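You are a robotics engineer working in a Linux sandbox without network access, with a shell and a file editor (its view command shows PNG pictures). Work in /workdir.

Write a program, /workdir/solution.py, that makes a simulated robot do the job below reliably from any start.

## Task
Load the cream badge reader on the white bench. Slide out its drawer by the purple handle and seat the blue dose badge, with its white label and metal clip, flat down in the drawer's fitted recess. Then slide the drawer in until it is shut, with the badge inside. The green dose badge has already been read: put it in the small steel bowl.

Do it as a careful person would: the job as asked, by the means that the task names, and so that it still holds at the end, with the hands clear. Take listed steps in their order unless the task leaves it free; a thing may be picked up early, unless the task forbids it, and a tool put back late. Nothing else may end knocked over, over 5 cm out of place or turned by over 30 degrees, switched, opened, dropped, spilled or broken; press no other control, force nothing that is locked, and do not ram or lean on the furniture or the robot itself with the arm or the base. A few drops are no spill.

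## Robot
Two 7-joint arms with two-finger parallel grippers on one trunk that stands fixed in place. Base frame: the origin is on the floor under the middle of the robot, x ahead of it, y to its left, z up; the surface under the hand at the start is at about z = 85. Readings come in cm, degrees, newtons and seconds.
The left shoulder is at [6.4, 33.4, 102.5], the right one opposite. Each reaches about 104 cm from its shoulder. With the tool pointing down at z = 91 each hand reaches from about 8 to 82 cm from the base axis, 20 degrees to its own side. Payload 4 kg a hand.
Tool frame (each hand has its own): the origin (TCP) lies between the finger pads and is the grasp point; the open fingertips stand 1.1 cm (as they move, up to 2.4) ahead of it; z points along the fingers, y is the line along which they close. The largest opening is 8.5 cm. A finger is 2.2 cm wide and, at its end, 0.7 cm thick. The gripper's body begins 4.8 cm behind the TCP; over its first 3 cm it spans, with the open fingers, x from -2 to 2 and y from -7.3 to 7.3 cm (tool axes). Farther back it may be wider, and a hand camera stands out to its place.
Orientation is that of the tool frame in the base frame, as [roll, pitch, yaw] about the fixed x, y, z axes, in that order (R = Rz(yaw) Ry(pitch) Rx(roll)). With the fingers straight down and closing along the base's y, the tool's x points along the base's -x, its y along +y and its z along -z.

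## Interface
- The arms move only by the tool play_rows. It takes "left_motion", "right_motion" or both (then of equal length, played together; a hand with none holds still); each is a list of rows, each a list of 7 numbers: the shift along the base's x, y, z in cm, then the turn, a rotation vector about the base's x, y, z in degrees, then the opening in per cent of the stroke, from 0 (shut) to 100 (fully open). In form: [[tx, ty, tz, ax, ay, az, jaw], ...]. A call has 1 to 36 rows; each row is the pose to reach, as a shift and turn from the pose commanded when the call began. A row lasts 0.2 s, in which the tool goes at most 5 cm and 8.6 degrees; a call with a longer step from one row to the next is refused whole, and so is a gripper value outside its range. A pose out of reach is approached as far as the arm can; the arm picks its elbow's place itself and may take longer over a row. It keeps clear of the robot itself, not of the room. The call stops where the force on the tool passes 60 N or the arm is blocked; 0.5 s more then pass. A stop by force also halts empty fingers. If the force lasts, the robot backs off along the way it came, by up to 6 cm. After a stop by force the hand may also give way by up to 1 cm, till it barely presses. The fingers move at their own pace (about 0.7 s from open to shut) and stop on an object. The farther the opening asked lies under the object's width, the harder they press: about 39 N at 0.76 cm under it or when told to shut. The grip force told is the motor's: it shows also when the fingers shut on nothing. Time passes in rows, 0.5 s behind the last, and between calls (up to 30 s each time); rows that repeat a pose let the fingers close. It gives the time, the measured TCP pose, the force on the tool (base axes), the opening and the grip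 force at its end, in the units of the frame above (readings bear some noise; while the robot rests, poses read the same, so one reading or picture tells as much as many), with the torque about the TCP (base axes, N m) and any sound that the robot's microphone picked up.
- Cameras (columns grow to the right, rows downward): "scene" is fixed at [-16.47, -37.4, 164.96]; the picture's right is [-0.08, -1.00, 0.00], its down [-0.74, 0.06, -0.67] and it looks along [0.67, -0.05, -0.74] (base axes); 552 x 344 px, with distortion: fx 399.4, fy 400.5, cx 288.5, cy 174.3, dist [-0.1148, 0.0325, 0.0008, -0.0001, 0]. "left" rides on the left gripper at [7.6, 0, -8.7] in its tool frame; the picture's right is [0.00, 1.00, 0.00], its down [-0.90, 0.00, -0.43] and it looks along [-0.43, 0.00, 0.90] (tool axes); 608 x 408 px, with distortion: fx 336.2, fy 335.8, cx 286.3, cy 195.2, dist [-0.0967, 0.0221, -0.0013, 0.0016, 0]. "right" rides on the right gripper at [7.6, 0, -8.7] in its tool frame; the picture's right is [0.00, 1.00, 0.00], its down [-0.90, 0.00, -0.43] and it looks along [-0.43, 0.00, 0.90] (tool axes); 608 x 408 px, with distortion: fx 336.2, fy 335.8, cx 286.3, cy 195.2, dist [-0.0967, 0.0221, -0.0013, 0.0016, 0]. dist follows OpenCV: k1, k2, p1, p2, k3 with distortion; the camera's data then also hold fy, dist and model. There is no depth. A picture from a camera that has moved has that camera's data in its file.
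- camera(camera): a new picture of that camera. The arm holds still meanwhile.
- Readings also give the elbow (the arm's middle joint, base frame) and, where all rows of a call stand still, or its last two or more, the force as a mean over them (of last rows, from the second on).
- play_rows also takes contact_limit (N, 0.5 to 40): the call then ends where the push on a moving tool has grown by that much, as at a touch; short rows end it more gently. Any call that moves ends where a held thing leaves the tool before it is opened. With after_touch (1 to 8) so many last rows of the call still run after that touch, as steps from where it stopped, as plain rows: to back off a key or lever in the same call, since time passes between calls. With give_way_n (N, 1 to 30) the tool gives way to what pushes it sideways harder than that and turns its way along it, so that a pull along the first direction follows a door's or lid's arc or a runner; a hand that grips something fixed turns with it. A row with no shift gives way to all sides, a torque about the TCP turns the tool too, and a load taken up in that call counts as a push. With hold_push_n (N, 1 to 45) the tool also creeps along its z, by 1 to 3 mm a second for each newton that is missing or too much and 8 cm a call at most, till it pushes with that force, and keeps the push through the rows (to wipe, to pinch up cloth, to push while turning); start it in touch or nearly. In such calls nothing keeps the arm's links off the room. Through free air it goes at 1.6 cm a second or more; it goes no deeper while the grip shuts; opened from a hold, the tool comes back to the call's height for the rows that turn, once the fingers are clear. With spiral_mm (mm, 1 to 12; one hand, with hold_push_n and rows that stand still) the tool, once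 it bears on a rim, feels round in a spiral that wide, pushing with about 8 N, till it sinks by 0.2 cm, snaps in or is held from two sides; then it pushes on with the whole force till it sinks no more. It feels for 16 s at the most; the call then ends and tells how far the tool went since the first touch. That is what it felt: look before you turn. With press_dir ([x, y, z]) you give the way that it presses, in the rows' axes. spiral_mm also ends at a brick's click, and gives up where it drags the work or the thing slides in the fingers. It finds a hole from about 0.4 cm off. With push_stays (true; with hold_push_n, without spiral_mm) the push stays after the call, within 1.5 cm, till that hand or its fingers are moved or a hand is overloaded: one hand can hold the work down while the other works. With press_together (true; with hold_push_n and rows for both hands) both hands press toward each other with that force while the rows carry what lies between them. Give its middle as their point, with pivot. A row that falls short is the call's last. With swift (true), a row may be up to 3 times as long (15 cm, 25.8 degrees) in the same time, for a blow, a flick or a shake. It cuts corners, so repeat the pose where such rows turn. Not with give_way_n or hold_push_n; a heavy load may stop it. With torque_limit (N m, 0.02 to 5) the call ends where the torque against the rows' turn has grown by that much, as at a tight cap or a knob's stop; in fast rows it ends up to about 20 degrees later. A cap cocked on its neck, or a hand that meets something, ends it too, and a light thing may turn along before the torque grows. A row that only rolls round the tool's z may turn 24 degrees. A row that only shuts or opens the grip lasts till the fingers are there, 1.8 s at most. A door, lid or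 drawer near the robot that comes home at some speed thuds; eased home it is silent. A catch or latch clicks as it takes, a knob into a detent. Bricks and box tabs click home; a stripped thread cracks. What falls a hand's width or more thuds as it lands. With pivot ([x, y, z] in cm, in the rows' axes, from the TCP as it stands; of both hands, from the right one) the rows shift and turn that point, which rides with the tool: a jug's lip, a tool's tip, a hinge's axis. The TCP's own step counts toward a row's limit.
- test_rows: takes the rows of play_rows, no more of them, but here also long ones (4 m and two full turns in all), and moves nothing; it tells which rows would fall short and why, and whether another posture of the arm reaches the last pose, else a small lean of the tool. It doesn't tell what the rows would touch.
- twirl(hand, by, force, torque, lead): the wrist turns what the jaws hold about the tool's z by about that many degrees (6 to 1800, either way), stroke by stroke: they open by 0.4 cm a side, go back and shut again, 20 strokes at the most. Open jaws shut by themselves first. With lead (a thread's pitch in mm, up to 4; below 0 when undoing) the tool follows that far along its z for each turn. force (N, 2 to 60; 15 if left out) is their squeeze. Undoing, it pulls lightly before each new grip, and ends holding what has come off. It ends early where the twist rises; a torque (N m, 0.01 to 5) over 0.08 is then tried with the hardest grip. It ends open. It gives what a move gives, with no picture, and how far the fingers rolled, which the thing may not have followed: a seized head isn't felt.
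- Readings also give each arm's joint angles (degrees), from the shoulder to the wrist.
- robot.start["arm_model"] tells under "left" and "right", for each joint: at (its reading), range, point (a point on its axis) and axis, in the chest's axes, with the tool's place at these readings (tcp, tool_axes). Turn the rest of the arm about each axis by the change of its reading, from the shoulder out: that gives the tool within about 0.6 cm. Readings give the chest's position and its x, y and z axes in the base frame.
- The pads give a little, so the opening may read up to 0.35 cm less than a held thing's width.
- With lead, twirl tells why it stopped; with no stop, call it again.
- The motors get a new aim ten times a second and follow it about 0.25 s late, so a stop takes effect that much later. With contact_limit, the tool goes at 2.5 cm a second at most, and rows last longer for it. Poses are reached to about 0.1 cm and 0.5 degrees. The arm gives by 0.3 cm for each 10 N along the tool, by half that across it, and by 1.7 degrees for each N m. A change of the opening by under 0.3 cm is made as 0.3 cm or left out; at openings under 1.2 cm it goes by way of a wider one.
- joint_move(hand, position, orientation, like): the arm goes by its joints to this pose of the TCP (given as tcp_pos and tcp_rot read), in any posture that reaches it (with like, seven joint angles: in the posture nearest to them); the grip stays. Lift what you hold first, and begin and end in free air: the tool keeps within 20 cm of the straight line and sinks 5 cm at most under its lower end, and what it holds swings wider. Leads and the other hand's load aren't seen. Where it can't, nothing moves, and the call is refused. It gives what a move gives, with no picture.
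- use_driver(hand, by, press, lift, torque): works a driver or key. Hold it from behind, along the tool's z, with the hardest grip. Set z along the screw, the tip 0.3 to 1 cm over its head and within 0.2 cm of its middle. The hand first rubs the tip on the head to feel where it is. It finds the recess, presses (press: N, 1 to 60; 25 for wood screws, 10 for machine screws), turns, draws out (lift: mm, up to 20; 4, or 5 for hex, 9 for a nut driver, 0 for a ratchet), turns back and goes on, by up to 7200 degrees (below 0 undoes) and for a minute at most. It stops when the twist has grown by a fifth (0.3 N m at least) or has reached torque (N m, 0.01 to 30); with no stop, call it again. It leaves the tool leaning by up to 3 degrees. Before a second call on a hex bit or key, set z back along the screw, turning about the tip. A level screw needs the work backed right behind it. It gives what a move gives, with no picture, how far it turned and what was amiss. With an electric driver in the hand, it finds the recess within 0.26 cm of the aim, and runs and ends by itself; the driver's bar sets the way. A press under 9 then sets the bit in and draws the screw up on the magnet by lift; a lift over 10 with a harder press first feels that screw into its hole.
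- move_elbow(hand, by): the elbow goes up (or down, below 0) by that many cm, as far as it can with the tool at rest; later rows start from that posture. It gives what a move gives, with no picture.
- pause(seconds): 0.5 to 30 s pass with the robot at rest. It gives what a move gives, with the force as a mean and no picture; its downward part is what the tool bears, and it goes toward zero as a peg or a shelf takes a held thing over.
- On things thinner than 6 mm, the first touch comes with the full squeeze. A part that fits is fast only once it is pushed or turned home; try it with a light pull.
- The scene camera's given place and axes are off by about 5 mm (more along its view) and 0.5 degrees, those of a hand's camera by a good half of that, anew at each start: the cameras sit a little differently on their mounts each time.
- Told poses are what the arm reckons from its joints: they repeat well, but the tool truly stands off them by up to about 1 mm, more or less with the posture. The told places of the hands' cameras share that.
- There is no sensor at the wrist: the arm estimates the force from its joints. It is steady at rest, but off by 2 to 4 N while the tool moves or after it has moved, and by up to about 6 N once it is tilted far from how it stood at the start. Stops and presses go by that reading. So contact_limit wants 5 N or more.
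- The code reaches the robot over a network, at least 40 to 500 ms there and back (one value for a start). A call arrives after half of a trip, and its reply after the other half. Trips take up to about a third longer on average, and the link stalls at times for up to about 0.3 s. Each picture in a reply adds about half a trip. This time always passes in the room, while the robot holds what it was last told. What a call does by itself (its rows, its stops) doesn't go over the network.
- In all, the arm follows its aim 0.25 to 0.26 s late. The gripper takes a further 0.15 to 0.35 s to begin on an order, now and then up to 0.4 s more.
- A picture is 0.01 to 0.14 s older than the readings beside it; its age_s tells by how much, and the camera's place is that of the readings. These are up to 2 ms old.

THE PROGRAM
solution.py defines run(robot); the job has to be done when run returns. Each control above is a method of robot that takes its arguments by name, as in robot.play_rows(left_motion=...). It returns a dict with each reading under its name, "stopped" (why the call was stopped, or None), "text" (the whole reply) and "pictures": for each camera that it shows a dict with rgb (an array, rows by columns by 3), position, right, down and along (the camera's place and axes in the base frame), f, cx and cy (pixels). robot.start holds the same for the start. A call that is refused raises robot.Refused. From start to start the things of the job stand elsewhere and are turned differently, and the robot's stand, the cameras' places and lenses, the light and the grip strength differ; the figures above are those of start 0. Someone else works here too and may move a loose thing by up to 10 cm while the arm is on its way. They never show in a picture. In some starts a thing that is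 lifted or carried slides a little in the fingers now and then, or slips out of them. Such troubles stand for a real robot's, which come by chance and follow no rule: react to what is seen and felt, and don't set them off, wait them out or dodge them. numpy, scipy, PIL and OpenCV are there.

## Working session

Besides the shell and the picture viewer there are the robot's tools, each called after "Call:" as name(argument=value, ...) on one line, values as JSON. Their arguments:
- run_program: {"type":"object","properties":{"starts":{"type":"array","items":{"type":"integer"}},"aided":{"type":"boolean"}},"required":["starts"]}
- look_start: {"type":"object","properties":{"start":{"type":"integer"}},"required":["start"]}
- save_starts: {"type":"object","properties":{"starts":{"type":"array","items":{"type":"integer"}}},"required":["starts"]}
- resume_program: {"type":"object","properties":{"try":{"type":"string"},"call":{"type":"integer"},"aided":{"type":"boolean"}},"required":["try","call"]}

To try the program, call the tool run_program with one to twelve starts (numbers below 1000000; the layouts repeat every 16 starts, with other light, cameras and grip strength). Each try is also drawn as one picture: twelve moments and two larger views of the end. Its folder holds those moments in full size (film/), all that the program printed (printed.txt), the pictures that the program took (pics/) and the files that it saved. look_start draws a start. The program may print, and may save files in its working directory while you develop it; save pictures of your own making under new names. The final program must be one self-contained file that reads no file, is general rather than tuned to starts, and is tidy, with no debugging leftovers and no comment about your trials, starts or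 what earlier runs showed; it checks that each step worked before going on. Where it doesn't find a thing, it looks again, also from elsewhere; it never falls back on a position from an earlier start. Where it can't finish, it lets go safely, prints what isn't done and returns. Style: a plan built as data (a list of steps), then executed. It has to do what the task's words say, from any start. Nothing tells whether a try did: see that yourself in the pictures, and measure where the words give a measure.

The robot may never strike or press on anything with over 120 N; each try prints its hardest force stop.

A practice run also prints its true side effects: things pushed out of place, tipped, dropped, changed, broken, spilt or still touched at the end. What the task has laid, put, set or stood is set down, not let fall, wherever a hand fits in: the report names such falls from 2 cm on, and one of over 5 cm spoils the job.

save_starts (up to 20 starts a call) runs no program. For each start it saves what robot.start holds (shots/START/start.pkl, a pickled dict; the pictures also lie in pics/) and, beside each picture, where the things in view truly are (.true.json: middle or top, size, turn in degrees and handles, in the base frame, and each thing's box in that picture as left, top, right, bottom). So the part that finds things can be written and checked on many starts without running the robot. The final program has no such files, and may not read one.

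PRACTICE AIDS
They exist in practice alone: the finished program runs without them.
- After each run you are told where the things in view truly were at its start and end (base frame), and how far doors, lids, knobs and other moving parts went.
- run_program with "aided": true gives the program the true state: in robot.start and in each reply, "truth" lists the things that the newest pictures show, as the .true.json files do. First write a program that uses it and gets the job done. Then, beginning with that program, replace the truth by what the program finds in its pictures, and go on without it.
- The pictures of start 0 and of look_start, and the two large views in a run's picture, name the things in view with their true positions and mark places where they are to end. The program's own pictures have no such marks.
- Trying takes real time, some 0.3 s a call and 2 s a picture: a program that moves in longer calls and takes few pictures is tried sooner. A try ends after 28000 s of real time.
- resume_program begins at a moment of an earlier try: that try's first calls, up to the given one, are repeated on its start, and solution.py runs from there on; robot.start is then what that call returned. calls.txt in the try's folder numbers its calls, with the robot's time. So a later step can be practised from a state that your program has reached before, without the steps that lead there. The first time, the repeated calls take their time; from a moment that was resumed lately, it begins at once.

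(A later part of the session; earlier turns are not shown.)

Call:
run_program(starts=[0,7,5], aided=true)

```text
start 0: the program crashed; ended at 54 s after 25 calls; force stops 0; side effects: none; picture: runs/005_start0/film.png
truly, at the start (base frame, cm): badge reader drawer middle [51.2, -86.6, 88.0], slid to 0.0 (shut 0.0, open 10.0); blue dose badge middle [41.4, -58.5, 85.4], turned -154.0 degrees; badge reader bay top [53.1, -88.4, 87.5], turned -132.0 degrees; green dose badge middle [38.6, -48.5, 85.4], turned -167.0 degrees; steel gallipot middle [27.3, -57.2, 87.2], turned 27.0 degrees; third plate cassette middle [71.7, -56.6, 88.7], turned -128.0 degrees; second plate cassette middle [71.7, -56.6, 87.2], turned -130.0 degrees; first plate cassette middle [71.7, -56.6, 85.7], turned -132.0 degrees; gauge zero key middle [74.8, -36.9, 87.4], slid to -0.0 (shut 0.0, open 0.3); badge read key middle [56.4, -86.7, 96.4], slid to -0.0 (shut 0.0, open 0.3)
truly, at the end (base frame, cm): badge reader drawer middle [43.9, -80.0, 88.0], slid to 9.84 (shut 0.0, open 10.0); blue dose badge middle [41.4, -58.5, 85.4], turned -154.0 degrees; badge reader bay top [45.8, -81.7, 87.5], turned -132.0 degrees; green dose badge middle [38.6, -48.5, 85.4], turned -167.0 degrees; steel gallipot middle [27.3, -57.2, 87.2], turned 27.0 degrees; third plate cassette middle [71.7, -56.6, 88.7], turned -128.0 degrees; second plate cassette middle [71.7, -56.6, 87.2], turned -130.0 degrees; badge read key middle [56.4, -86.7, 96.4], slid to -0.0 (shut 0.0, open 0.3); first plate cassette middle [71.7, -56.6, 85.7], turned -132.0 degrees; badge clear key middle [51.7, -91.8, 96.4], slid to -0.0 (shut 0.0, open 0.3); gauge zero key middle [74.8, -36.9, 87.4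], slid to -0.0 (shut 0.0, open 0.3); right top view marker middle [22.8, -93.7, 85.3], turned -122.0 degrees
truly, parts that move: badge reader drawer slides from 0 (shut) to 100 (open) mm: 0 at the start, 0 to 98.4 on the way, 98.4 at the end; gauge zero key slides from 0 (shut) to 3 (open) mm: -0 at the start, -0 to -0 on the way, -0 at the end; badge read key slides from 0 (shut) to 3 (open) mm: -0 at the start, -0 to -0 on the way, -0 at the end; badge clear key slides from 0 (shut) to 3 (open) mm: -0 at the start, -0 to -0 on the way, -0 at the end; badge drawer slides from 0 (shut) to 540 (open) mm: 0 at the start, 0 to 0 on the way, 0 at the end
rip t 47.2 [36.96, -73.87, 93.58] [-177.5, -40.9, -43.0] F [0.1, -0.2, 1.0] w 8.5 0.1 q [-91, 23, -38, 124, -15, -2, 34]  
20 camera {'camera': 'right'} slide_out/leave_handle/look [('badge ', [43.9, -80.0, 88.0], None, None, 9.84), ('blue d', [41.4, -58.5, 85.4], -154.0, 0, None), ('green ', [38.6, -48.5, 85.4], -167.0, 0, None), ('steel ', [27.3, -57.2, 87.2], 27.0, 0, None)]
      measure_drawer -> Pose([ 40.42 -76.8   88.6 ],[  0.    0.  -42.7]) 
      is_out -> True 
21 camera {'camera': 'scene'} places/outlooks/scene [('badge ', [43.9, -80.0, 88.0], None, None, 9.84), ('blue d', [41.4, -58.5, 85.4], -154.0, 0, None), ('green ', [38.6, -48.5, 85.4], -167.0, 0, None)]
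23 r look_at/travel/follow t 50.7 [36.96, -73.88, 101.06] [-177.5, -40.9, -43.0] F [0.0, -1.2, -0.9] w 8.5 0.1 q [-95, 13, -40, 117, -17, 13, 32]  
24 r look_at/travel/follow t 53.7 [36.14, -54.06, 101.44] [179.8, -24.9, -35.0] F [0.3, -0.8, 0.3] w 8.5 0.1 q [-80, -6, -40, 122, -9, 37, 10]  
25 camera {'camera': 'right'} inspect/look_at/look [('badge ', [43.9, -80.0, 88.0], None, None, 9.84), ('blue d', [41.4, -58.5, 85.4], -154.0, 0, None), ('green ', [38.6, -48.5, 85.4], -167.0, 0, None), ('steel ', [27.3, -57.2, 87.2], 27.0, 0, None)]
      flat_badge -> Pose([ 41.28 -58.11  85.45],[  0.    0.  -63.9]) 
      search -> Pose([ 41.28 -58.11  85.45],[  0.    0.  -63.9]) 
Traceback (most recent call last):
  File "solution.py", line 1115, in run
    _run(_Spy(robot))
    ~~~~^^^^^^^^^^^^^
  File "solution.py", line 1067, in run
    if step.needs in (None, *done) and carry_out(job, step):
                                       ~~~~~~~~~^^^^^^^^^^^
  File "solution.py", line 1050, in carry_out
    step.act()
    ~~~~~~~~^^
  File "solution.py", line 926, in seat_blue
    _, grasp, onward = self.pick_up("blue", badge, ways)
                       ~~~~~~~~~~~~^^^^^^^^^^^^^^^^^^^^^
  File "solution.py", line 857, in pick_up
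    obstacles, choices = self.obstacles(self.view, colour), []
                         ~~~~~~~~~~~~~~^^^^^^^^^^^^^^^^^^^
  File "solution.py", line 736, in obstacles
    boxes += [(seen.pose, *BADGE_BOXES[0])] * (seen.match > 0.6)
             ~~~~~~~~~~~~~~~~~~~~~~~~~~~~~~~^~~~~~~~~~~~~~~~~~~~
TypeError: can't multiply sequence by non-int of type 'numpy.bool'

start 7: the program crashed; ended at 51 s after 25 calls; force stops 0; side effects: none; picture: runs/005_start7/film.png
truly, at the start (base frame, cm): badge reader drawer middle [95.3, -33.8, 88.0], slid to 0.0 (shut 0.0, open 10.0); blue dose badge middle [65.9, -15.3, 85.4], turned -19.0 degrees; green dose badge middle [58.0, -10.0, 85.4], turned -108.0 degrees; steel gallipot middle [51.9, 26.4, 87.2], turned -85.0 degrees; gauge zero key middle [78.3, 18.5, 87.4], slid to -0.0 (shut 0.0, open 0.3); gauge power key middle [78.2, 20.8, 87.4], slid to -0.0 (shut 0.0, open 0.3); force gauge middle [83.9, 23.0, 87.0], turned -89.0 degrees; third plate cassette middle [89.6, 2.1, 88.7], turned -85.0 degrees; second plate cassette middle [89.6, 2.1, 87.2], turned -87.0 degrees; first plate cassette middle [89.6, 2.1, 85.7], turned -89.0 degrees; right top view marker middle [79.4, -42.7, 85.3], turned -79.0 degrees
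truly, at the end (base frame, cm): badge reader drawer middle [85.5, -34.0, 88.0], slid to 9.82 (shut 0.0, open 10.0); blue dose badge middle [65.9, -15.3, 85.4], turned -19.0 degrees; badge reader bay top [88.1, -33.9, 87.5], turned -89.0 degrees; green dose badge middle [58.0, -10.0, 85.4], turned -108.0 degrees; steel gallipot middle [51.9, 26.4, 87.2], turned -85.0 degrees; right top view marker middle [79.4, -42.7, 85.3], turned -79.0 degrees; third plate cassette middle [89.6, 2.1, 88.7], turned -85.0 degrees; second plate cassette middle [89.6, 2.1, 87.2], turned -87.0 degrees; first plate cassette middle [89.6, 2.1, 85.7], turned -89.0 degrees; left top view marker middle [79.5, -48.7, 85.3], turned -104.0 degrees; rechargeable cell middle [87.4, -43.5, 87.5], turned 1.0 degrees; badge read key middle [99.1, -30.2, 96.4], slid to -0.0 (shut 0.0, open 0.3); gauge zero key middle [78.3, 18.5, 87.4], slid to -0.0 (shut 0.0, open 0.3); rechargeable cell middle [87.5, -48.5, 87.5], turned 1.0 degrees
truly, parts that move: badge reader drawer slides from 0 (shut) to 100 (open) mm: 0 at the start, 0 to 98.2 on the way, 98.2 at the end; gauge zero key slides from 0 (shut) to 3 (open) mm: -0 at the start, -0 to -0 on the way, -0 at the end; gauge power key slides from 0 (shut) to 3 (open) mm: -0 at the start, -0 to -0 on the way, -0 at the end; badge read key slides from 0 (shut) to 3 (open) mm: -0 at the start, -0 to -0 on the way, -0 at the end; badge clear key slides from 0 (shut) to 3 (open) mm: -0 at the start, -0 to -0 on the way, -0 at the end
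, -34.27, 93.66] [-178.9, -39.9, 0.1] F [3.2, 0.8, -0.1] w 8.52 0.1 q [-8, 37, -9, 89, 12, 13, -7]  
20 camera {'camera': 'right'} slide_out/leave_handle/look [('badge ', [85.5, -34.0, 88.0], None, None, 9.82), ('blue d', [65.9, -15.3, 85.4], -19.0, 0, None), ('green ', [58.0, -10.0, 85.4], -108.0, 0, None), ('steel ', [51.9, 26.4, 87.2], -85.0, 0, None)]
      measure_drawer -> Pose([ 80.77 -34.1   88.6 ],[0. 0. 1.]) 
      is_out -> True 
21 camera {'camera': 'scene'} places/outlooks/scene [('badge ', [85.5, -34.0, 88.0], None, None, 9.82), ('blue d', [65.9, -15.3, 85.4], -19.0, 0, None), ('green ', [58.0, -10.0, 85.4], -108.0, 0, None), ('steel ', [51.9, 26.4, 87.2], -85.0, 0, None)]
23 r look_at/travel/follow t 47.4 [76.37, -34.25, 101.04] [-178.9, -40.0, 0.1] F [4.3, 0.9, -1.9] w 8.52 0.0 q [-9, 32, -12, 83, 10, 25, -5]  
24 r look_at/travel/follow t 50.6 [58.44, -17.97, 101.39] [-179.6, -24.9, 16.0] F [2.9, -0.9, 0.6] w 8.52 0.1 q [1, 19, -18, 96, 9, 41, -8]  
25 camera {'camera': 'right'} inspect/look_at/look [('badge ', [85.5, -34.0, 88.0], None, None, 9.82), ('blue d', [65.9, -15.3, 85.4], -19.0, 0, None), ('green ', [58.0, -10.0, 85.4], -108.0, 0, None), ('steel ', [51.9, 26.4, 87.2], -85.0, 0, None)]
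      flat_badge -> Pose([ 65.82 -15.9   85.45],[ 0.   0.  70.7]) 
      search -> Pose([ 65.82 -15.9   85.45],[ 0.   0.  70.7]) 
Traceback (most recent call last):
  File "solution.py", line 1115, in run
    _run(_Spy(robot))
    ~~~~^^^^^^^^^^^^^
  File "solution.py", line 1067, in run
    if step.needs in (None, *done) and carry_out(job, step):
                                       ~~~~~~~~~^^^^^^^^^^^
  File "solution.py", line 1050, in carry_out
    step.act()
    ~~~~~~~~^^
  File "solution.py", line 926, in seat_blue
    _, grasp, onward = self.pick_up("blue", badge, ways)
                       ~~~~~~~~~~~~^^^^^^^^^^^^^^^^^^^^^
  File "solution.py", line 857, in pick_up
    obstacles, choices = self.obstacles(self.view, colour), []
                         ~~~~~~~~~~~~~~^^^^^^^^^^^^^^^^^^^
  File "solution.py", line 736, in obstacles
    boxes += [(seen.pose, *BADGE_BOXES[0])] * (seen.match > 0.6)
             ~~~~~~~~~~~~~~~~~~~~~~~~~~~~~~~^~~~~~~~~~~~~~~~~~~~
TypeError: can't multiply sequence by non-int of type 'numpy.bool'

start 5: the program crashed; ended at 49 s after 24 calls; force stops 0; side effects: none; picture: runs/005_start5/film.png
truly, at the start (base frame, cm): badge reader drawer middle [95.3, 46.6, 88.0], slid to 0.0 (shut 0.0, open 10.0); blue dose badge middle [69.2, 21.2, 85.4], turned -74.0 degrees; green dose badge middle [50.0, 28.7, 85.4], turned 102.0 degrees; steel gallipot middle [39.0, 56.0, 87.2], turned -176.0 degrees; gauge zero key middle [44.1, 66.7, 87.4], slid to -0.0 (shut 0.0, open 0.3); gauge power key middle [42.3, 68.2, 87.4], slid to -0.0 (shut 0.0, open 0.3)
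truly, at the end (base frame, cm): badge reader drawer middle [89.1, 38.9, 88.0], slid to 9.87 (shut 0.0, open 10.0); blue dose badge middle [69.2, 21.2, 85.4], turned -74.0 degrees; badge reader bay top [90.8, 41.0, 87.5], turned -38.0 degrees; green dose badge middle [50.0, 28.7, 85.4], turned 102.0 degrees; steel gallipot middle [39.0, 56.0, 87.2], turned -176.0 degrees; right top view marker middle [93.0, 27.8, 85.3], turned -28.0 degrees; left top view marker middle [97.7, 24.1, 85.3], turned -53.0 degrees; rechargeable cell middle [98.8, 33.5, 87.5], turned 52.0 degrees; rechargeable cell middle [102.7, 30.4, 87.5], turned 52.0 degrees; badge read key middle [95.0, 51.8, 96.4], slid to -0.0 (shut 0.0, open 0.3); third plate cassette middle [63.9, 65.0, 88.7], turned -34.0 degrees; second plate cassette middle [63.9, 65.0, 87.2], turned -36.0 degrees; first plate cassette middle [63.9, 65.0, 85.7], turned -38.0 degrees
truly, parts that move: badge reader drawer slides from 0 (shut) to 100 (open) mm: 0 at the start, 0 to 98.7 on the way, 98.7 at the end; gauge zero key slides from 0 (shut) to 3 (open) mm: -0 at the start, -0 to -0 on the way, -0 at the end; gauge power key slides from 0 (shut) to 3 (open) mm: -0 at the start, -0 to -0 on the way, -0 at the end; badge read key slides from 0 (shut) to 3 (open) mm: -0 at the start, -0 to -0 on the way, -0 at the end; badge clear key slides from 0 (shut) to 3 (open) mm: -0 at the start, -0 to -0 on the way, -0 at the end; badge drawer slides from 0 (shut) to 540 (open) mm: 0 at the start, 0 to 0 on the way, 0 at the end
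8 [82.46, 30.69, 90.88] [179.7, -64.7, 51.5] F [1.0, -1.9, -1.3] w 8.52 0.1 q [32, 64, 25, 61, 54, 51, -110]  
19 camera {'camera': 'left'} slide_out/leave_handle/look [('badge ', [89.1, 38.9, 88.0], None, None, 9.87), ('blue d', [69.2, 21.2, 85.4], -74.0, 0, None), ('green ', [50.0, 28.7, 85.4], 102.0, 0, None), ('steel ', [39.0, 56.0, 87.2], -176.0, 0, None)]
      measure_drawer -> Pose([86.23 35.3  88.6 ],[ 0.   0.  51.1]) 
      is_out -> True 
20 camera {'camera': 'scene'} places/outlooks/scene [('badge ', [89.1, 38.9, 88.0], None, None, 9.87), ('blue d', [69.2, 21.2, 85.4], -74.0, 0, None), ('green ', [50.0, 28.7, 85.4], 102.0, 0, None), ('steel ', [39.0, 56.0, 87.2], -176.0, 0, None)]
22 l look_at/travel/follow t 44.3 [82.43, 30.69, 101.02] [179.6, -64.7, 51.5] F [1.0, -0.7, -1.2] w 8.52 0.2 q [31, 56, 23, 58, 51, 56, -99]  
23 l look_at/travel/follow t 48.6 [62.55, 22.87, 101.43] [-179.8, -25.1, -10.4] F [0.7, -0.7, -0.9] w 8.52 0.0 q [-9, 24, -28, 90, 18, 43, -14]  
24 camera {'camera': 'left'} inspect/look_at/look [('badge ', [89.1, 38.9, 88.0], None, None, 9.87), ('blue d', [69.2, 21.2, 85.4], -74.0, 0, None), ('green ', [50.0, 28.7, 85.4], 102.0, 0, None), ('steel ', [39.0, 56.0, 87.2], -176.0, 0, None)]
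      flat_badge -> Pose([68.77 21.09 85.45],[ 0.   0.  16.3]) 
      search -> Pose([68.77 21.09 85.45],[ 0.   0.  16.3]) 
Traceback (most recent call last):
  File "solution.py", line 1115, in run
    _run(_Spy(robot))
    ~~~~^^^^^^^^^^^^^
  File "solution.py", line 1067, in run
    if step.needs in (None, *done) and carry_out(job, step):
                                       ~~~~~~~~~^^^^^^^^^^^
  File "solution.py", line 1050, in carry_out
    step.act()
    ~~~~~~~~^^
  File "solution.py", line 926, in seat_blue
    _, grasp, onward = self.pick_up("blue", badge, ways)
                       ~~~~~~~~~~~~^^^^^^^^^^^^^^^^^^^^^
  File "solution.py", line 857, in pick_up
    obstacles, choices = self.obstacles(self.view, colour), []
                         ~~~~~~~~~~~~~~^^^^^^^^^^^^^^^^^^^
  File "solution.py", line 736, in obstacles
    boxes += [(seen.pose, *BADGE_BOXES[0])] * (seen.match > 0.6)
             ~~~~~~~~~~~~~~~~~~~~~~~~~~~~~~~^~~~~~~~~~~~~~~~~~~~
TypeError: can't multiply sequence by non-int of type 'numpy.bool'
```

```bash
cd /workdir; ls; ls dev runs; cat dev/build.sh; cat dev/p0_head.py
```

```text
dev
pics
runs
shots
solution.py
start0
view
dev:
base.py
build.sh
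cam.py
common.py
ex1.py
ex2.py
ex3.py
kin.py
m1.py
m2.py
m3.py
m4.py
m5.py
m6.py
m7.py
mont.py
p0_head.py
p1_see.py
p2_arm.py
p3_job.py
p9_debug.py
t_cal.py
t_det.py

runs:
002_start0
003_start0
004_start15
005_start0
005_start5
005_start7
#!/bin/bash
cd /workdir/dev; cat p0_head.py p1_see.py p2_arm.py p3_job.py "$@" > ../solution.py; python3 -m py_compile ../solution.py && rm -rf ../__pycache__
"""Load the badge reader with the blue dose badge and put the green one in the steel bowl.

Lengths are in cm, angles in degrees, forces in N; places are in the robot's base frame.
"""
from dataclasses import dataclass

import cv2
import numpy as np
from scipy.ndimage import map_coordinates
from scipy.optimize import least_squares
from scipy.spatial.transform import Rotation

UP = np.array([0.0, 0.0, 1.0])
BENCH = 85.0

# Badge frame: x towards the clip, z out of the label, origin in the middle of the coloured body.
BADGE_HALF = np.array([2.8, 1.8, 0.45])
CLIP_END = 3.85
CLIP_BOX = ((3.3, 0.0, 0.0), (0.55, 0.66, 0.35))
LABEL_MIDDLE = -0.5

# Drawer frame: x into the reader, origin in the middle of the handle. Boxes are (middle, half size).
HANDLE_HEIGHT, HANDLE_WIDTH = BENCH + 3.6, 2.8
HANDLE_BOX = ((0.3, 0.0, 0.05), (1.25, 1.38, 0.6))
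PLATE_BOX = ((1.96, 0.0, 0.04), (0.5, 4.17, 1.93))
READER_BOX = ((13.6, 0.0, 1.9), (11.0, 9.0, 5.5))
RECESS_MIDDLE, RECESS_HALF = np.array([7.35, 0.0, -1.1]), np.array([4.2, 3.0])
TRAVEL = 9.8

BOWL_RIM, BOWL_FLOOR = BENCH + 4.4, BENCH + 0.35
RIM_OUTER, RIM_INNER, FLOOR_RADIUS = 3.63, 3.17, 2.66

STROKE, FINGER_HALF_WIDTH, FINGER_THICKNESS = 8.5, 1.1, 0.7
# Edges of an open finger pad as its camera sees them, in the tool frame: (from, to, outward direction).
FINGER_OUTLINE = np.array([((0.92, 4.4, 1.1), (0.92, 4.86, 1.1), (0, 0, 1)),
                           ((0.7, 4.25, 1.22), (-0.5, 4.25, 1.22), (0, -1, 0)),
                           ((-1.12, 4.25, 0.4), (-1.12, 4.25, -2.1), (0, -1, 0)),
                           ((0.92, 5.01, 0.8), (0.92, 5.01, 0.3), (0, 1, 0))])
PICK_WIDTH, HOLD_WIDTH, RELEASE_WIDTH = 4.9, 2.9, 4.1
CLEAR_HEIGHT = BENCH + 16
LIFT, HOVER, BOWL_HOVER = 7.0, 4.5, 6.0
STANDING_PITCH = 60

HUES = {"purple": (248, 292), "blue": (204, 234), "green": (112, 158)}


# ---------------------------------------------------------------- geometry

@dataclass
class Pose:
    p: np.ndarray
    R: np.ndarray

    def __matmul__(self, other):
        return Pose(self.at(other.p), self.R @ other.R)

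    def at(self, points):
        return np.asarray(points, float) @ self.R.T + self.p

    def inverse(self):
        return Pose(-self.R.T @ self.p, self.R.T)

    def moved(self, shift):
        return Pose(self.p + shift, self.R)

    def slid(self, x=0.0, y=0.0, z=0.0):
        return Pose(self.at([x, y, z]), self.R)

    @property
    def heading(self):
        return bearing(self.R[:, 0])

    @property
    def tilt(self):
        return np.degrees(np.arccos(np.clip(self.R[2, 2], -1, 1)))


def turn(x=0.0, y=0.0, z=0.0):
    return Rotation.from_rotvec([x, y, z], degrees=True).as_matrix()


def bearing(vector):
    return np.degrees(np.arctan2(vector[1], vector[0]))


def wrap(angle):
    return (angle + 180.0) % 360.0 - 180.0


def apart(a, b):
    """Distance between two places as seen from above."""
    return float(np.hypot(a[0] - b[0], a[1] - b[1]))


def corners(middle, half):
    signs = np.array([[x, y, z] for x in (-1, 1) for y in (-1, 1) for z in (-1, 1)])
    return np.asarray(middle, float) + signs * np.asarray(half, float)


def fingertip(width):
    """How far the fingertips stand ahead of the TCP at this opening (a parallel linkage)."""
    return np.sqrt(5.72 ** 2 - (3.706 - (STROKE - width) / 2) ** 2) - 3.258
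```

```bash
cd /workdir; cat dev/p1_see.py
```

```text
# ---------------------------------------------------------------- seeing

class View:
    """One picture with its camera; `mount` corrects the camera's told pose."""

    def __init__(self, picture, mount=None):
        u, _, vt = np.linalg.svd(np.array([picture[k] for k in ("right", "down", "along")], float).T)
        self.pose = Pose(np.array(picture["position"], float), u @ vt)
        if mount is not None:
            self.pose = self.pose @ mount
        self.f = picture["f"]
        self.K = np.array([[self.f, 0, picture["cx"]], [0, picture.get("fy", self.f), picture["cy"]], [0, 0, 1.0]])
        self.dist = np.array(picture.get("dist", np.zeros(5)), float)
        rgb = cv2.GaussianBlur(np.asarray(picture["rgb"], np.float32), (0, 0), 0.6)
        pale = rgb[np.ptp(rgb, axis=2) < 0.3 * rgb.max(axis=2) + 1]
        white = np.median(pale[pale.sum(axis=1) >= np.percentile(pale.sum(axis=1), 60)], axis=0)
        rgb = (rgb / np.maximum(white, 1)).astype(np.float32)
        self.grey = rgb.mean(axis=2)
        self.hue, self.saturation, self.value = cv2.split(cv2.cvtColor(rgb, cv2.COLOR_RGB2HSV))
        self.size = np.array(self.grey.shape[::-1])

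    def pixels(self, points, pose=None):
        """Where points show in the picture; far outside it for those that are not in front."""
        seen = (pose or self.pose).inverse().at(points)
        xy = seen[..., :2] / np.maximum(seen[..., 2:], 1e-3)
        x, y, r2 = xy[..., 0], xy[..., 1], (xy ** 2).sum(axis=-1)
        k1, k2, p1, p2, k3 = self.dist
        gain = 1 + r2 * (k1 + r2 * (k2 + r2 * k3))
        bent = np.stack([x * gain + 2 * p1 * x * y + p2 * (r2 + 2 * x * x),
                         y * gain + 2 * p2 * x * y + p1 * (r2 + 2 * y * y)], axis=-1)
        return np.where((r2 < 3)[..., None], bent * np.diag(self.K)[:2] + self.K[:2, 2], -1e3)

    def straightened(self, pixels):
        return cv2.undistortPoints(np.asarray(pixels, float).reshape(-1, 1, 2), self.K, self.dist)[:, 0]

    def on_level(self, pixels, z):
        xy = self.straightened(pixels)
        rays = np.c_[xy, np.ones(len(xy))] @ self.pose.R.T
        return self.pose.p + rays * ((z - self.pose.p[2]) / np.minimum(rays[:, 2:], -1e-3))

    def grey_at(self, pixels):
        return map_coordinates(self.grey, [pixels[..., 1], pixels[..., 0]], order=1, mode="nearest")

    def from_above(self, layer, xs, ys, z):
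        """A layer of the picture laid onto the level z (NaN where the camera does not look)."""
        grid = np.stack([*np.meshgrid(xs, ys), np.full((len(ys), len(xs)), z)], axis=-1)
        where = self.pixels(grid).astype(np.float32)
        return cv2.remap(layer, where[..., 0], where[..., 1], cv2.INTER_LINEAR, borderValue=np.nan)

    def blobs(self, colour):
        """Patches of one colour. Sheen and blur wash colours out, so several strengths are tried."""
        low, high = HUES[colour]
        tinted = (self.hue > low) & (self.hue < high) & (self.saturation * self.value > 0.055)
        square, found = np.ones((3, 3), np.uint8), []
        for strength in (0.28, 0.18, 0.1):
            mask = np.pad(tinted & (self.saturation > strength), 2).astype(np.uint8)
            mask = cv2.morphologyEx(mask, cv2.MORPH_CLOSE, square)[2:-2, 2:-2]
            count, labels = cv2.connectedComponents(cv2.dilate(mask, square))
            sizes = np.bincount(labels[mask > 0], minlength=count)
            found += [Blob(self, colour, (labels == i) & (mask > 0)) for i in np.argsort(-sizes)[:12] if sizes[i] >= 10]
        return found


class Blob:
    """A coloured patch in a view, to which solids can be fitted by their outline."""

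    def __init__(self, view, colour, patch):
        self.view, self.patch = view, patch
        contours, _ = cv2.findContours(patch.astype(np.uint8), cv2.RETR_EXTERNAL, cv2.CHAIN_APPROX_NONE)
        edge = np.vstack([contour[:, 0] for contour in contours])
        self.filled = np.zeros(patch.shape, np.uint8)
        if colour == "purple":
            cv2.drawContours(self.filled, contours, -1, 1, -1)
        else:
            cv2.fillConvexPoly(self.filled, cv2.convexHull(edge), 1)
            edge = cv2.findContours(self.filled, cv2.RETR_EXTERNAL, cv2.CHAIN_APPROX_NONE)[0][0][:, 0]
        self.area = int(self.filled.sum())
        self.middle = np.argwhere(self.filled).mean(axis=0)[::-1]
        inside = np.all((edge > 1) & (edge < view.size - 2), axis=1)
        self.whole = bool(inside.all())
        self.edge = edge[inside] if inside.sum() >= 8 else edge
        self.outline = view.straightened(self.edge[::1 + len(self.edge) // 200]) * view.f

    def misfit(self, pose, boxes, bevel=0.2):
        """Signed distance in pixels of each outline point from the outline of bevelled boxes."""
        to_camera = self.view.pose.inverse() @ pose
        gaps = []
        for middle, half in boxes:
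            seen = to_camera.at(corners(middle, np.subtract(half, bevel)))
            depth = np.maximum(seen[:, 2:], 1.0)
            flat = seen[:, :2] / depth * self.view.f
            hull = flat[cv2.convexHull(flat.astype(np.float32), returnPoints=False)[:, 0]]
            side, offset = np.roll(hull, -1, axis=0) - hull, self.outline[:, None] - hull
            share = np.clip((offset * side).sum(-1) / np.maximum((side ** 2).sum(-1), 1e-9), 0, 1)
            gap = np.linalg.norm(offset - share[..., None] * side, axis=-1).min(axis=1)
            within = (side[:, 0] * offset[..., 1] - side[:, 1] * offset[..., 0] >= 0).all(axis=1)
            gaps.append(np.where(within, -gap, gap) - bevel * self.view.f / depth.mean())
        return np.min(gaps, axis=0) + 0.5

    def overlap(self, pose, boxes):
        """Shared area over joint area of this patch and the boxes' picture."""
        drawn = np.zeros_like(self.filled)
        for middle, half in boxes:
            at = self.view.pixels(pose.at(corners(middle, np.subtract(half, 0.08))))
            cv2.fillConvexPoly(drawn, cv2.convexHull(np.int32(np.clip(at, -2e3, 2e3) * 8)), 1, shift=3)
        return (drawn & self.filled).sum() / (drawn | self.filled).sum()


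LEVEL, PINCHED, FREE = (0, 1, 5), (0, 2, 4), (0, 1, 2, 3, 4, 5)
DRAWER_BOXES, BADGE_BOXES = (HANDLE_BOX, PLATE_BOX), (((0.0, 0.0, 0.0), BADGE_HALF),)


def fit(blobs, boxes, guess, freedom):
    """The pose near the guess whose outline matches the blobs best, and the mean misfit in pixels.

    `freedom` names the shifts (0 to 2) and turns (3 to 5) in the guess's own frame that may change.
    """
    def pose_of(values):
        change = np.zeros(6)
        change[list(freedom)] = values
        return guess @ Pose(change[:3], turn(*(change[3:] * 20)))

    def misfit(values):
        return np.concatenate([blob.misfit(pose_of(values), boxes) for blob in blobs])

    best = np.zeros(len(freedom))
    for loss, scale in (("soft_l1", 2.0), ("cauchy", 1.0)):
        best = least_squares(misfit, best, loss=loss, f_scale=scale, max_nfev=30, xtol=1e-4, ftol=1e-4).x
    return pose_of(best), float(np.abs(misfit(best)).mean())


@dataclass
class Sighting:
    pose: Pose
    match: float
    blob: Blob = None


def on_worktop(place):
    return place[0] > -10 and 20 < np.hypot(place[0], place[1]) < 125


def best_first(sightings, spacing=3.0):
    """The sightings by their match, with only the best one for each place."""
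    kept = []
    for seen in sorted(sightings, key=lambda seen: -seen.match):
        if all(apart(seen.pose.p, other.pose.p) > spacing for other in kept):
            kept.append(seen)
    return kept


def drawers_in(view):
    """Purple patches that could be the drawer's front, the best match first."""
    found = []
    for blob in view.blobs("purple"):
        place = view.on_level(blob.middle, HANDLE_HEIGHT + 0.4)[0] - 0.4 * UP
        if on_worktop(place) and 5 < blob.area * (np.linalg.norm(place - view.pose.p) / view.f) ** 2 < 70:
            guesses = [Pose(place, turn(z=bearing(place) + swing)).slid(x=-1.0) for swing in range(-90, 91, 45)]
            poses = [fit([blob], DRAWER_BOXES, guess, LEVEL)[0] for guess in guesses]
            poses = [pose for pose in poses if abs(wrap(pose.heading - bearing(place))) < 100] or guesses
            found.append(max((Sighting(pose, blob.overlap(pose, DRAWER_BOXES), blob) for pose in poses),
                             key=lambda seen: seen.match))
    return best_first(found)


def badges_in(view, colour, level=BENCH):
    """Patches that could be this badge lying flat on that level, the best match first."""
    found = []
    for blob in view.blobs(colour):
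        footprint = view.on_level(blob.edge, level + BADGE_HALF[2])
        (x, y), (a, b), angle = cv2.minAreaRect(footprint[:, :2].astype(np.float32))
        if on_worktop((x, y)) and 3 < a * b < 70:
            guess = Pose(np.array([x, y, level + BADGE_HALF[2]]), turn(z=angle if a > b else angle + 90))
            pose = fit([blob], BADGE_BOXES, guess, LEVEL)[0]
            found.append(Sighting(pose, blob.overlap(pose, BADGE_BOXES), blob))
    return best_first(found)


def by_label(blob, pose):
    """The badge's pose with x towards its clip, or None if no label shows on its upper face."""
    label = np.argwhere((blob.filled > 0) & ~blob.patch)[:, ::-1]
    if len(label) < 0.2 * blob.area:
        return None
    lens = pose.inverse() @ blob.view.pose
    xy = blob.view.straightened(label)
    rays = np.c_[xy, np.ones(len(xy))] @ lens.R.T
    along = lens.p[0] + rays[:, 0] * (BADGE_HALF[2] - lens.p[2]) / rays[:, 2]
    middle = np.percentile(along, [3, 97]).mean()
    return pose if middle * LABEL_MIDDLE > 0 else pose @ Pose(np.zeros(3), turn(z=180))


def ring(radius, count=32):
    angles = np.arange(count) * 2 * np.pi / count
    return radius * np.stack([np.cos(angles), np.sin(angles)], axis=1)


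def around(layer, radius, step):
    """The layer's values on a ring about each of its cells, one plane for each direction."""
    return np.stack([cv2.warpAffine(layer, np.float32([[1, 0, -dx], [0, 1, -dy]]), layer.shape[::-1],
                                    borderValue=np.nan) for dx, dy in ring(radius / step)])


def bowls_in(view):
    """Places where a round, colourless, dark cup of the bowl's size stands out from the pale bench."""
    step = 0.4
    xs, ys = np.arange(-5, 115, step), np.arange(-110, 110, step)
    grey = view.from_above(view.grey, xs, ys, BOWL_RIM)
    inner, outer = around(grey, RIM_INNER - 0.4, step), around(grey, RIM_OUTER + 0.5, step)
    contrast = np.clip((outer - inner) / (outer + 0.15) / 0.35, -0.5, 1) * np.clip(outer / 0.5, 0, 1)
    score = np.nan_to_num(contrast).mean(axis=0)
    peaks = np.argwhere((score == cv2.dilate(score, np.ones((11, 11), np.uint8))) & (score > 0.3))
    places = [place for place in (np.array([xs[j], ys[i], BOWL_RIM]) for i, j in peaks) if on_worktop(place)]
    rims = [rim_near(view, place) for place in places if bowl_likeness(view, place) > 0.15]
    return best_first([Sighting(rim.pose, rim.match ** 2 * bowl_likeness(view, rim.pose.p)) for rim in rims], 8.0)


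def bowl_likeness(view, place):
    """Near 1 where the inner wall is dark and clear bench lies all round."""
    def sample(radii):
        points = np.vstack([np.c_[place[:2] + ring(radius), np.full(32, BOWL_RIM)] for radius in radii])
        at = view.pixels(points)
        shown = np.all((at > 0) & (at < view.size - 1), axis=1)
        rays = points[shown] - view.pose.p
        deeper = [points[shown] - rays * depth / rays[:, 2:] - place for depth in (2.0, BOWL_RIM - BOWL_FLOOR)]
        x, y = np.int32(at[shown]).T
        return view.grey[y, x], (view.saturation * view.value)[y, x] > 0.2, np.linalg.norm(np.array(deeper)[..., :2], axis=2)

    outside, tinted_outside, off_axis = sample((4.3, 5.2, 6.5))
    beside = off_axis.min(axis=0) > RIM_OUTER
    inside, tinted_inside, off_axis = sample((0.8, 1.5, 2.1, 2.7))
    wall = inside[off_axis[1] > RIM_INNER]
    if beside.sum() < 40 or len(wall) < 8:
        return 0.0
    bench = np.percentile(outside[beside], 65)
    clear = ((outside > 0.5 * bench) & ~tinted_outside)[beside].mean()
    return float((wall < 0.7 * bench).mean() * clear ** 2 * (1 - tinted_inside.mean()) * min(bench / 0.6, 1))


def rim_near(view, place):
    """The bowl's exact place from both edges of its rim, and the share of the rim that shows."""
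    step, span = 0.06, 6.3
    grey = view.from_above(view.grey, *(np.arange(-span, span, step) + value for value in place[:2]), BOWL_RIM)
    slope_y, slope_x = np.nan_to_num(np.gradient(cv2.GaussianBlur(grey, (0, 0), 1.5), step))
    rims, (cos, sin) = np.stack([ring(RIM_INNER), ring(RIM_OUTER)]), ring(1.0).T
    middle = np.zeros(2)
    for reach, count in ((2.1, 29), (0.2, 11)):
        offsets = np.linspace(-reach, reach, count)
        middles = middle + np.stack(np.meshgrid(offsets, offsets), axis=-1).reshape(-1, 2)
        x, y = np.moveaxis(np.rint((middles[:, None, None] + rims + span) / step).astype(int), -1, 0)
        dx, dy = slope_x[y, x], slope_y[y, x]
        edges = np.clip(np.abs(dx * cos + dy * sin) - 1.5 * np.abs(dy * cos - dx * sin), 0, 1)
        best = np.sqrt(edges).mean(axis=(1, 2)).argmax()
        middle = middles[best]
    shown = (edges[best].max(axis=0) > 0.06).mean()
    return Sighting(Pose(np.r_[place[:2] + middle, BOWL_RIM], np.eye(3)), float(shown))


def mount_error(view, tool):
    """How a hand's camera sits off its told pose, from the outline of its own wide open fingers.

    Also gives the share of that outline which was found.
    """
    points, beyond = [], []
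    for side in (np.array([1, 1, 1]), np.array([1, -1, 1])):
        for start, end, outwards in FINGER_OUTLINE * side:
            points.append(tool.at(np.linspace(start, end, 8)))
            first, last, outside = view.pixels(tool.at([start, end, start + outwards]))
            normal = np.array([first[1] - last[1], last[0] - first[0]]) / np.linalg.norm(last - first)
            beyond.append(np.tile(normal * np.sign(normal @ (outside - first)), (8, 1)))
    points, beyond = np.vstack(points), np.vstack(beyond)

    def step_at(pixels, gap):
        dark, pale = view.grey_at(pixels - gap * beyond), view.grey_at(pixels + gap * beyond)
        return (pale - dark) * (dark < 0.6)

    def mount_of(values):
        return Pose(values[:3], turn(*values[3:]))

    shifts = np.stack(np.meshgrid(np.arange(-20, 21), np.arange(-20, 21)), axis=-1).reshape(-1, 1, 2)
    expected = view.pixels(points)
    expected = expected + shifts[np.clip(step_at(expected + shifts, 3.0), -0.3, 0.3).sum(axis=1).argmax()]
    offsets, values = np.arange(-6, 6.1, 0.25), np.zeros(6)
    for _ in range(2):
        steps = step_at(expected + offsets[:, None, None] * beyond, 1.0)
        edge, clear = expected + offsets[steps.argmax(axis=0), None] * beyond, steps.max(axis=0) > 0.1

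        def misfit(v):
            gaps = ((view.pixels(points, view.pose @ mount_of(v)) - edge) * beyond).sum(axis=1)
            return np.r_[gaps[clear], v[:3] / 0.5, v[3:] / 0.35]

        values = least_squares(misfit, values, loss="soft_l1").x
        expected = view.pixels(points, view.pose @ mount_of(values))
    agreeing = (np.abs(misfit(values)[:-6]) < 1.2).sum() / len(points)
    return mount_of(values), float(agreeing)
```

```bash
cd /workdir; cat dev/p2_arm.py
```

```text
# ---------------------------------------------------------------- moving

class Trouble(Exception):
    """A step did not go as intended."""


def aim(heading, lean):
    """Fingers down with the camera on the side of `heading`, their tips leaning that way."""
    return turn(z=heading) @ turn(y=-lean) @ turn(x=180)


def between(a, b, swing, share):
    """The pose part way from a to b, the heading turning by `swing` in all."""
    first, last = (turn(z=-pose.heading) @ pose.R for pose in (a, b))
    lean = Rotation.from_matrix(last @ first.T).as_rotvec(degrees=True)
    return Pose(a.p + share * (b.p - a.p), turn(z=a.heading + share * swing) @ turn(*(share * lean)) @ first)


def turn_between(a, b):
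    return Rotation.from_matrix(b.R @ a.R.T).as_rotvec(degrees=True)


class Arm:
    def __init__(self, robot, name):
        self.robot, self.name, self.reading = robot, name, robot.start
        model = robot.start["arm_model"][name]
        chest = Pose(np.array(robot.start["chest position"]), np.array(robot.start["chest axes"]).T)
        joints = chest.at(model["point"])
        self.shoulder = np.r_[joints[0, :2], joints[1, 2]]
        self.upper_arm, self.forearm, self.hand = np.linalg.norm(
            np.diff([joints[1], joints[3], joints[5], chest.at(model["tcp"])], axis=0), axis=1)
        self.roll_sense = -np.sign(np.dot(model["axis"][6], model["tool_axes"][2]))
        self.opening, self.parked = STROKE, False
        self.lens = self.pose.inverse() @ View(robot.start["pictures"][name]).pose
        self.mount, self.mount_share = Pose(np.zeros(3), np.eye(3)), 0.7

    @property
    def pose(self):
        rotation = Rotation.from_euler("xyz", self.reading[self.name + "_tcp_rot"], degrees=True)
        return Pose(np.array(self.reading[self.name + "_tcp_pos"], float), rotation.as_matrix())

    @property
    def width(self):
        return self.reading[self.name + "_width"]

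    def look(self, picture=None):
        """A view from the hand's camera, whose mount is calibrated whenever the open fingers show well."""
        view = View(picture or self.robot.camera(camera=self.name)["pictures"][self.name])
        view.tool = view.pose @ self.lens.inverse()
        if self.width > STROKE - 0.1 and self.mount_share < 0.97:
            mount, share = mount_error(view, view.tool)
            if share > self.mount_share:
                self.mount, self.mount_share = mount, share
        view.pose = view.pose @ self.mount
        return view

    def side_of(self, place):
        return bearing(place - self.shoulder)

    def strain(self, *poses):
        """How awkward the worst of these poses is for the arm; infinite if one is out of reach."""
        worst = 0.0
        for pose in poses:
            wrist = pose.at([0, 0, -self.hand]) - self.shoulder
            reach, radius = np.linalg.norm(wrist), max(np.hypot(*wrist[:2]), 0.1)
            if not 26 < reach < self.upper_arm + self.forearm - 0.6:
                return np.inf
            rise = np.arctan2(wrist[2], radius) + np.arccos(
                (self.upper_arm ** 2 + reach ** 2 - self.forearm ** 2) / (2 * self.upper_arm * reach))
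            elbow = self.upper_arm * np.r_[np.cos(rise) * wrist[:2] / radius, np.sin(rise)]
            bend = np.degrees(np.arccos(np.clip((wrist - elbow) @ pose.R[:, 2] / self.forearm, -1, 1)))
            twist = abs(wrap(pose.heading - self.side_of(pose.p)))
            excess = [(reach - 67) / 2.5, (36 - reach) / 5, (24 - radius) / 6, (bend - 100) / 6, (20 - bend) / 20,
                      (twist - 90) / 30]
            worst = max(worst, float((np.maximum(excess, 0) ** 2).sum()))
        return worst

    def legs(self, path):
        """The path from here as (from, to, swing), turning the way that the wrist allows."""
        here, legs = self.pose, []
        twist = wrap(here.heading - self.side_of(here.p))
        if abs(twist) > 135 and twist * self.roll_sense * self.reading[self.name + "_joint angles"][6] < 0:
            twist -= 360 * np.sign(twist)
        for goal in path:
            sweep = wrap(self.side_of(goal.p) - self.side_of(here.p))
            swing = wrap(goal.heading - here.heading)
            if abs(swing) > 45:
                swing = wrap(goal.heading - self.side_of(goal.p)) - twist + sweep
            count = int(np.ceil(max(abs(swing) / 125, np.linalg.norm(goal.p - here.p) / 70, 1)))
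            stops = [between(here, goal, swing, i / count) for i in range(count + 1)]
            legs += [(a, b, swing / count) for a, b in zip(stops, stops[1:])]
            here, twist = goal, twist + swing - sweep
        return legs

    def rows(self, poses):
        here, rows, last = self.pose, [], np.zeros(3)
        for pose in poses:
            vector = turn_between(here, pose)
            other = vector * (1 - 360 / max(np.linalg.norm(vector), 1e-6))
            last = min(vector, other, key=lambda candidate: np.linalg.norm(candidate - last))
            rows.append([float(v) for v in (*(pose.p - here.p), *last, 100 * self.opening / STROKE)])
        return rows

    def reaches(self, path):
        poses = []
        for a, b, swing in self.legs(path):
            count = int(np.ceil(max(np.linalg.norm(turn_between(a, b)) / 40, 1)))
            poses += [between(a, b, swing, i / count) for i in range(1, count + 1)]
        try:
            return "short" not in self.robot.test_rows(**{self.name + "_motion": self.rows(poses)})["text"]
        except self.robot.Refused:
            return False

    def play(self, poses, **options):
        self.parked = False
        self.reading = self.robot.play_rows(**{self.name + "_motion": self.rows(poses)}, **options)
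        return self.reading["stopped"]

    def follow(self, *path):
        """Move through free air, easing in and out of each leg."""
        for _, goal, swing in self.legs(path):
            here = self.pose
            swing += wrap(goal.heading - here.heading - swing)
            size = max(np.linalg.norm(goal.p - here.p) / 4.0, np.linalg.norm(turn_between(here, goal)) / 7.0)
            shares = np.linspace(0, 1, int(np.ceil(1.5 * size)) + 3)[1:]
            stopped = self.play([between(here, goal, swing, s * s * (3 - 2 * s)) for s in shares] + [goal])
            if stopped:
                raise Trouble(stopped)
            if np.linalg.norm(self.pose.p - goal.p) > 1.0 or np.linalg.norm(turn_between(self.pose, goal)) > 4:
                raise Trouble(f"the {self.name} arm fell short")

    def creep(self, goal, step, **options):
        """Move slowly in a straight line, near things or in touch; tells how far short it stopped."""
        here = self.pose
        count = int(np.clip(np.ceil(np.linalg.norm(goal.p - here.p) / step), 1, 35))
        swing = wrap(goal.heading - here.heading)
        self.play([between(here, goal, swing, i / count) for i in range(1, count + 1)] + [goal], **options)
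        return float(np.linalg.norm(goal.p - self.pose.p))

    def grip(self, opening):
        self.opening = opening
        self.play([self.pose] * 3)

    def route(self, goal):
        """The way to a goal: direct if it is close by, else above everything on the bench."""
        here = self.pose
        if apart(here.p, goal.p) < 6 and abs(wrap(goal.heading - here.heading)) < 30:
            return [goal]
        above = [pose.moved(UP * (CLEAR_HEIGHT - pose.p[2])) for pose in (here, goal) if pose.p[2] < CLEAR_HEIGHT - 2]
        return above + [goal]

    def travel(self, choices):
        """Take the empty hand to the first pose of the cheapest choice whose poses can all be reached.

        A choice is (cost, poses, note); the note of the one taken is returned.
        """
        ranked = sorted(((cost + self.strain(*poses), poses, note) for cost, poses, note in choices),
                        key=lambda choice: choice[0])
        ranked = [choice for choice in ranked if np.isfinite(choice[0])][:10]
        self.opening = STROKE
        for fresh_posture in (False, True):
            if fresh_posture and ranked:
                self.unwind()
            for _, poses, note in ranked:
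                way = self.route(poses[0])
                if self.reaches(way + list(poses[1:])):
                    self.follow(*way)
                    return note
        raise Trouble(f"the {self.name} arm cannot reach there")

    def unwind(self):
        """Bring the arm into a plain posture, elbow up and wrist in the middle of its range."""
        self.follow(self.pose.slid(z=-3).moved(UP * max(CLEAR_HEIGHT - self.pose.p[2], 0)))
        side = self.side_of(self.pose.p)
        place = np.r_[self.shoulder[:2] + 42 * turn(z=side)[:2, 0], BENCH + 30]
        first_joint = side * np.sign(self.robot.start["arm_model"][self.name]["axis"][0][2])
        self.reading = self.robot.joint_move(hand=self.name, position=place.tolist(), orientation=[180.0, 0.0, float(side)],
                                             like=[float(first_joint), 15.0, 0.0, 80.0, 0.0, 85.0, 0.0])

    def look_at(self, target, distance, heading=None, lean=25):
        """Look at a place from that far, with about this heading and lean."""
        heading = self.side_of(target) if heading is None else heading
        choices = []
        for swing in (0, -20, 20, -45, 45, -90, 90):
            for other_lean in (0, 12, 25, 40, 55):
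                tool = Pose(np.zeros(3), aim(heading + swing, other_lean))
                sighted = (tool @ self.lens).at([0, -0.15 * distance, distance])
                cost = (swing / 45) ** 2 + ((other_lean - lean) / 20) ** 2
                choices.append((cost, [tool.moved(target - sighted)], None))
        self.travel(choices)
        return self.look()

    def park(self):
        """Draw the hand back to its own side, clear of the bench and of the other arm."""
        if not self.parked:
            place = np.r_[self.shoulder[:2] + (28, 9 * np.sign(self.shoulder[1])), BENCH + 30]
            self.travel([(swing / 90, [Pose(place, aim(self.side_of(place) + sense * swing, 0))], None)
                         for swing in (0, 60, 120) for sense in (-1, 1)])
            self.parked = True
```

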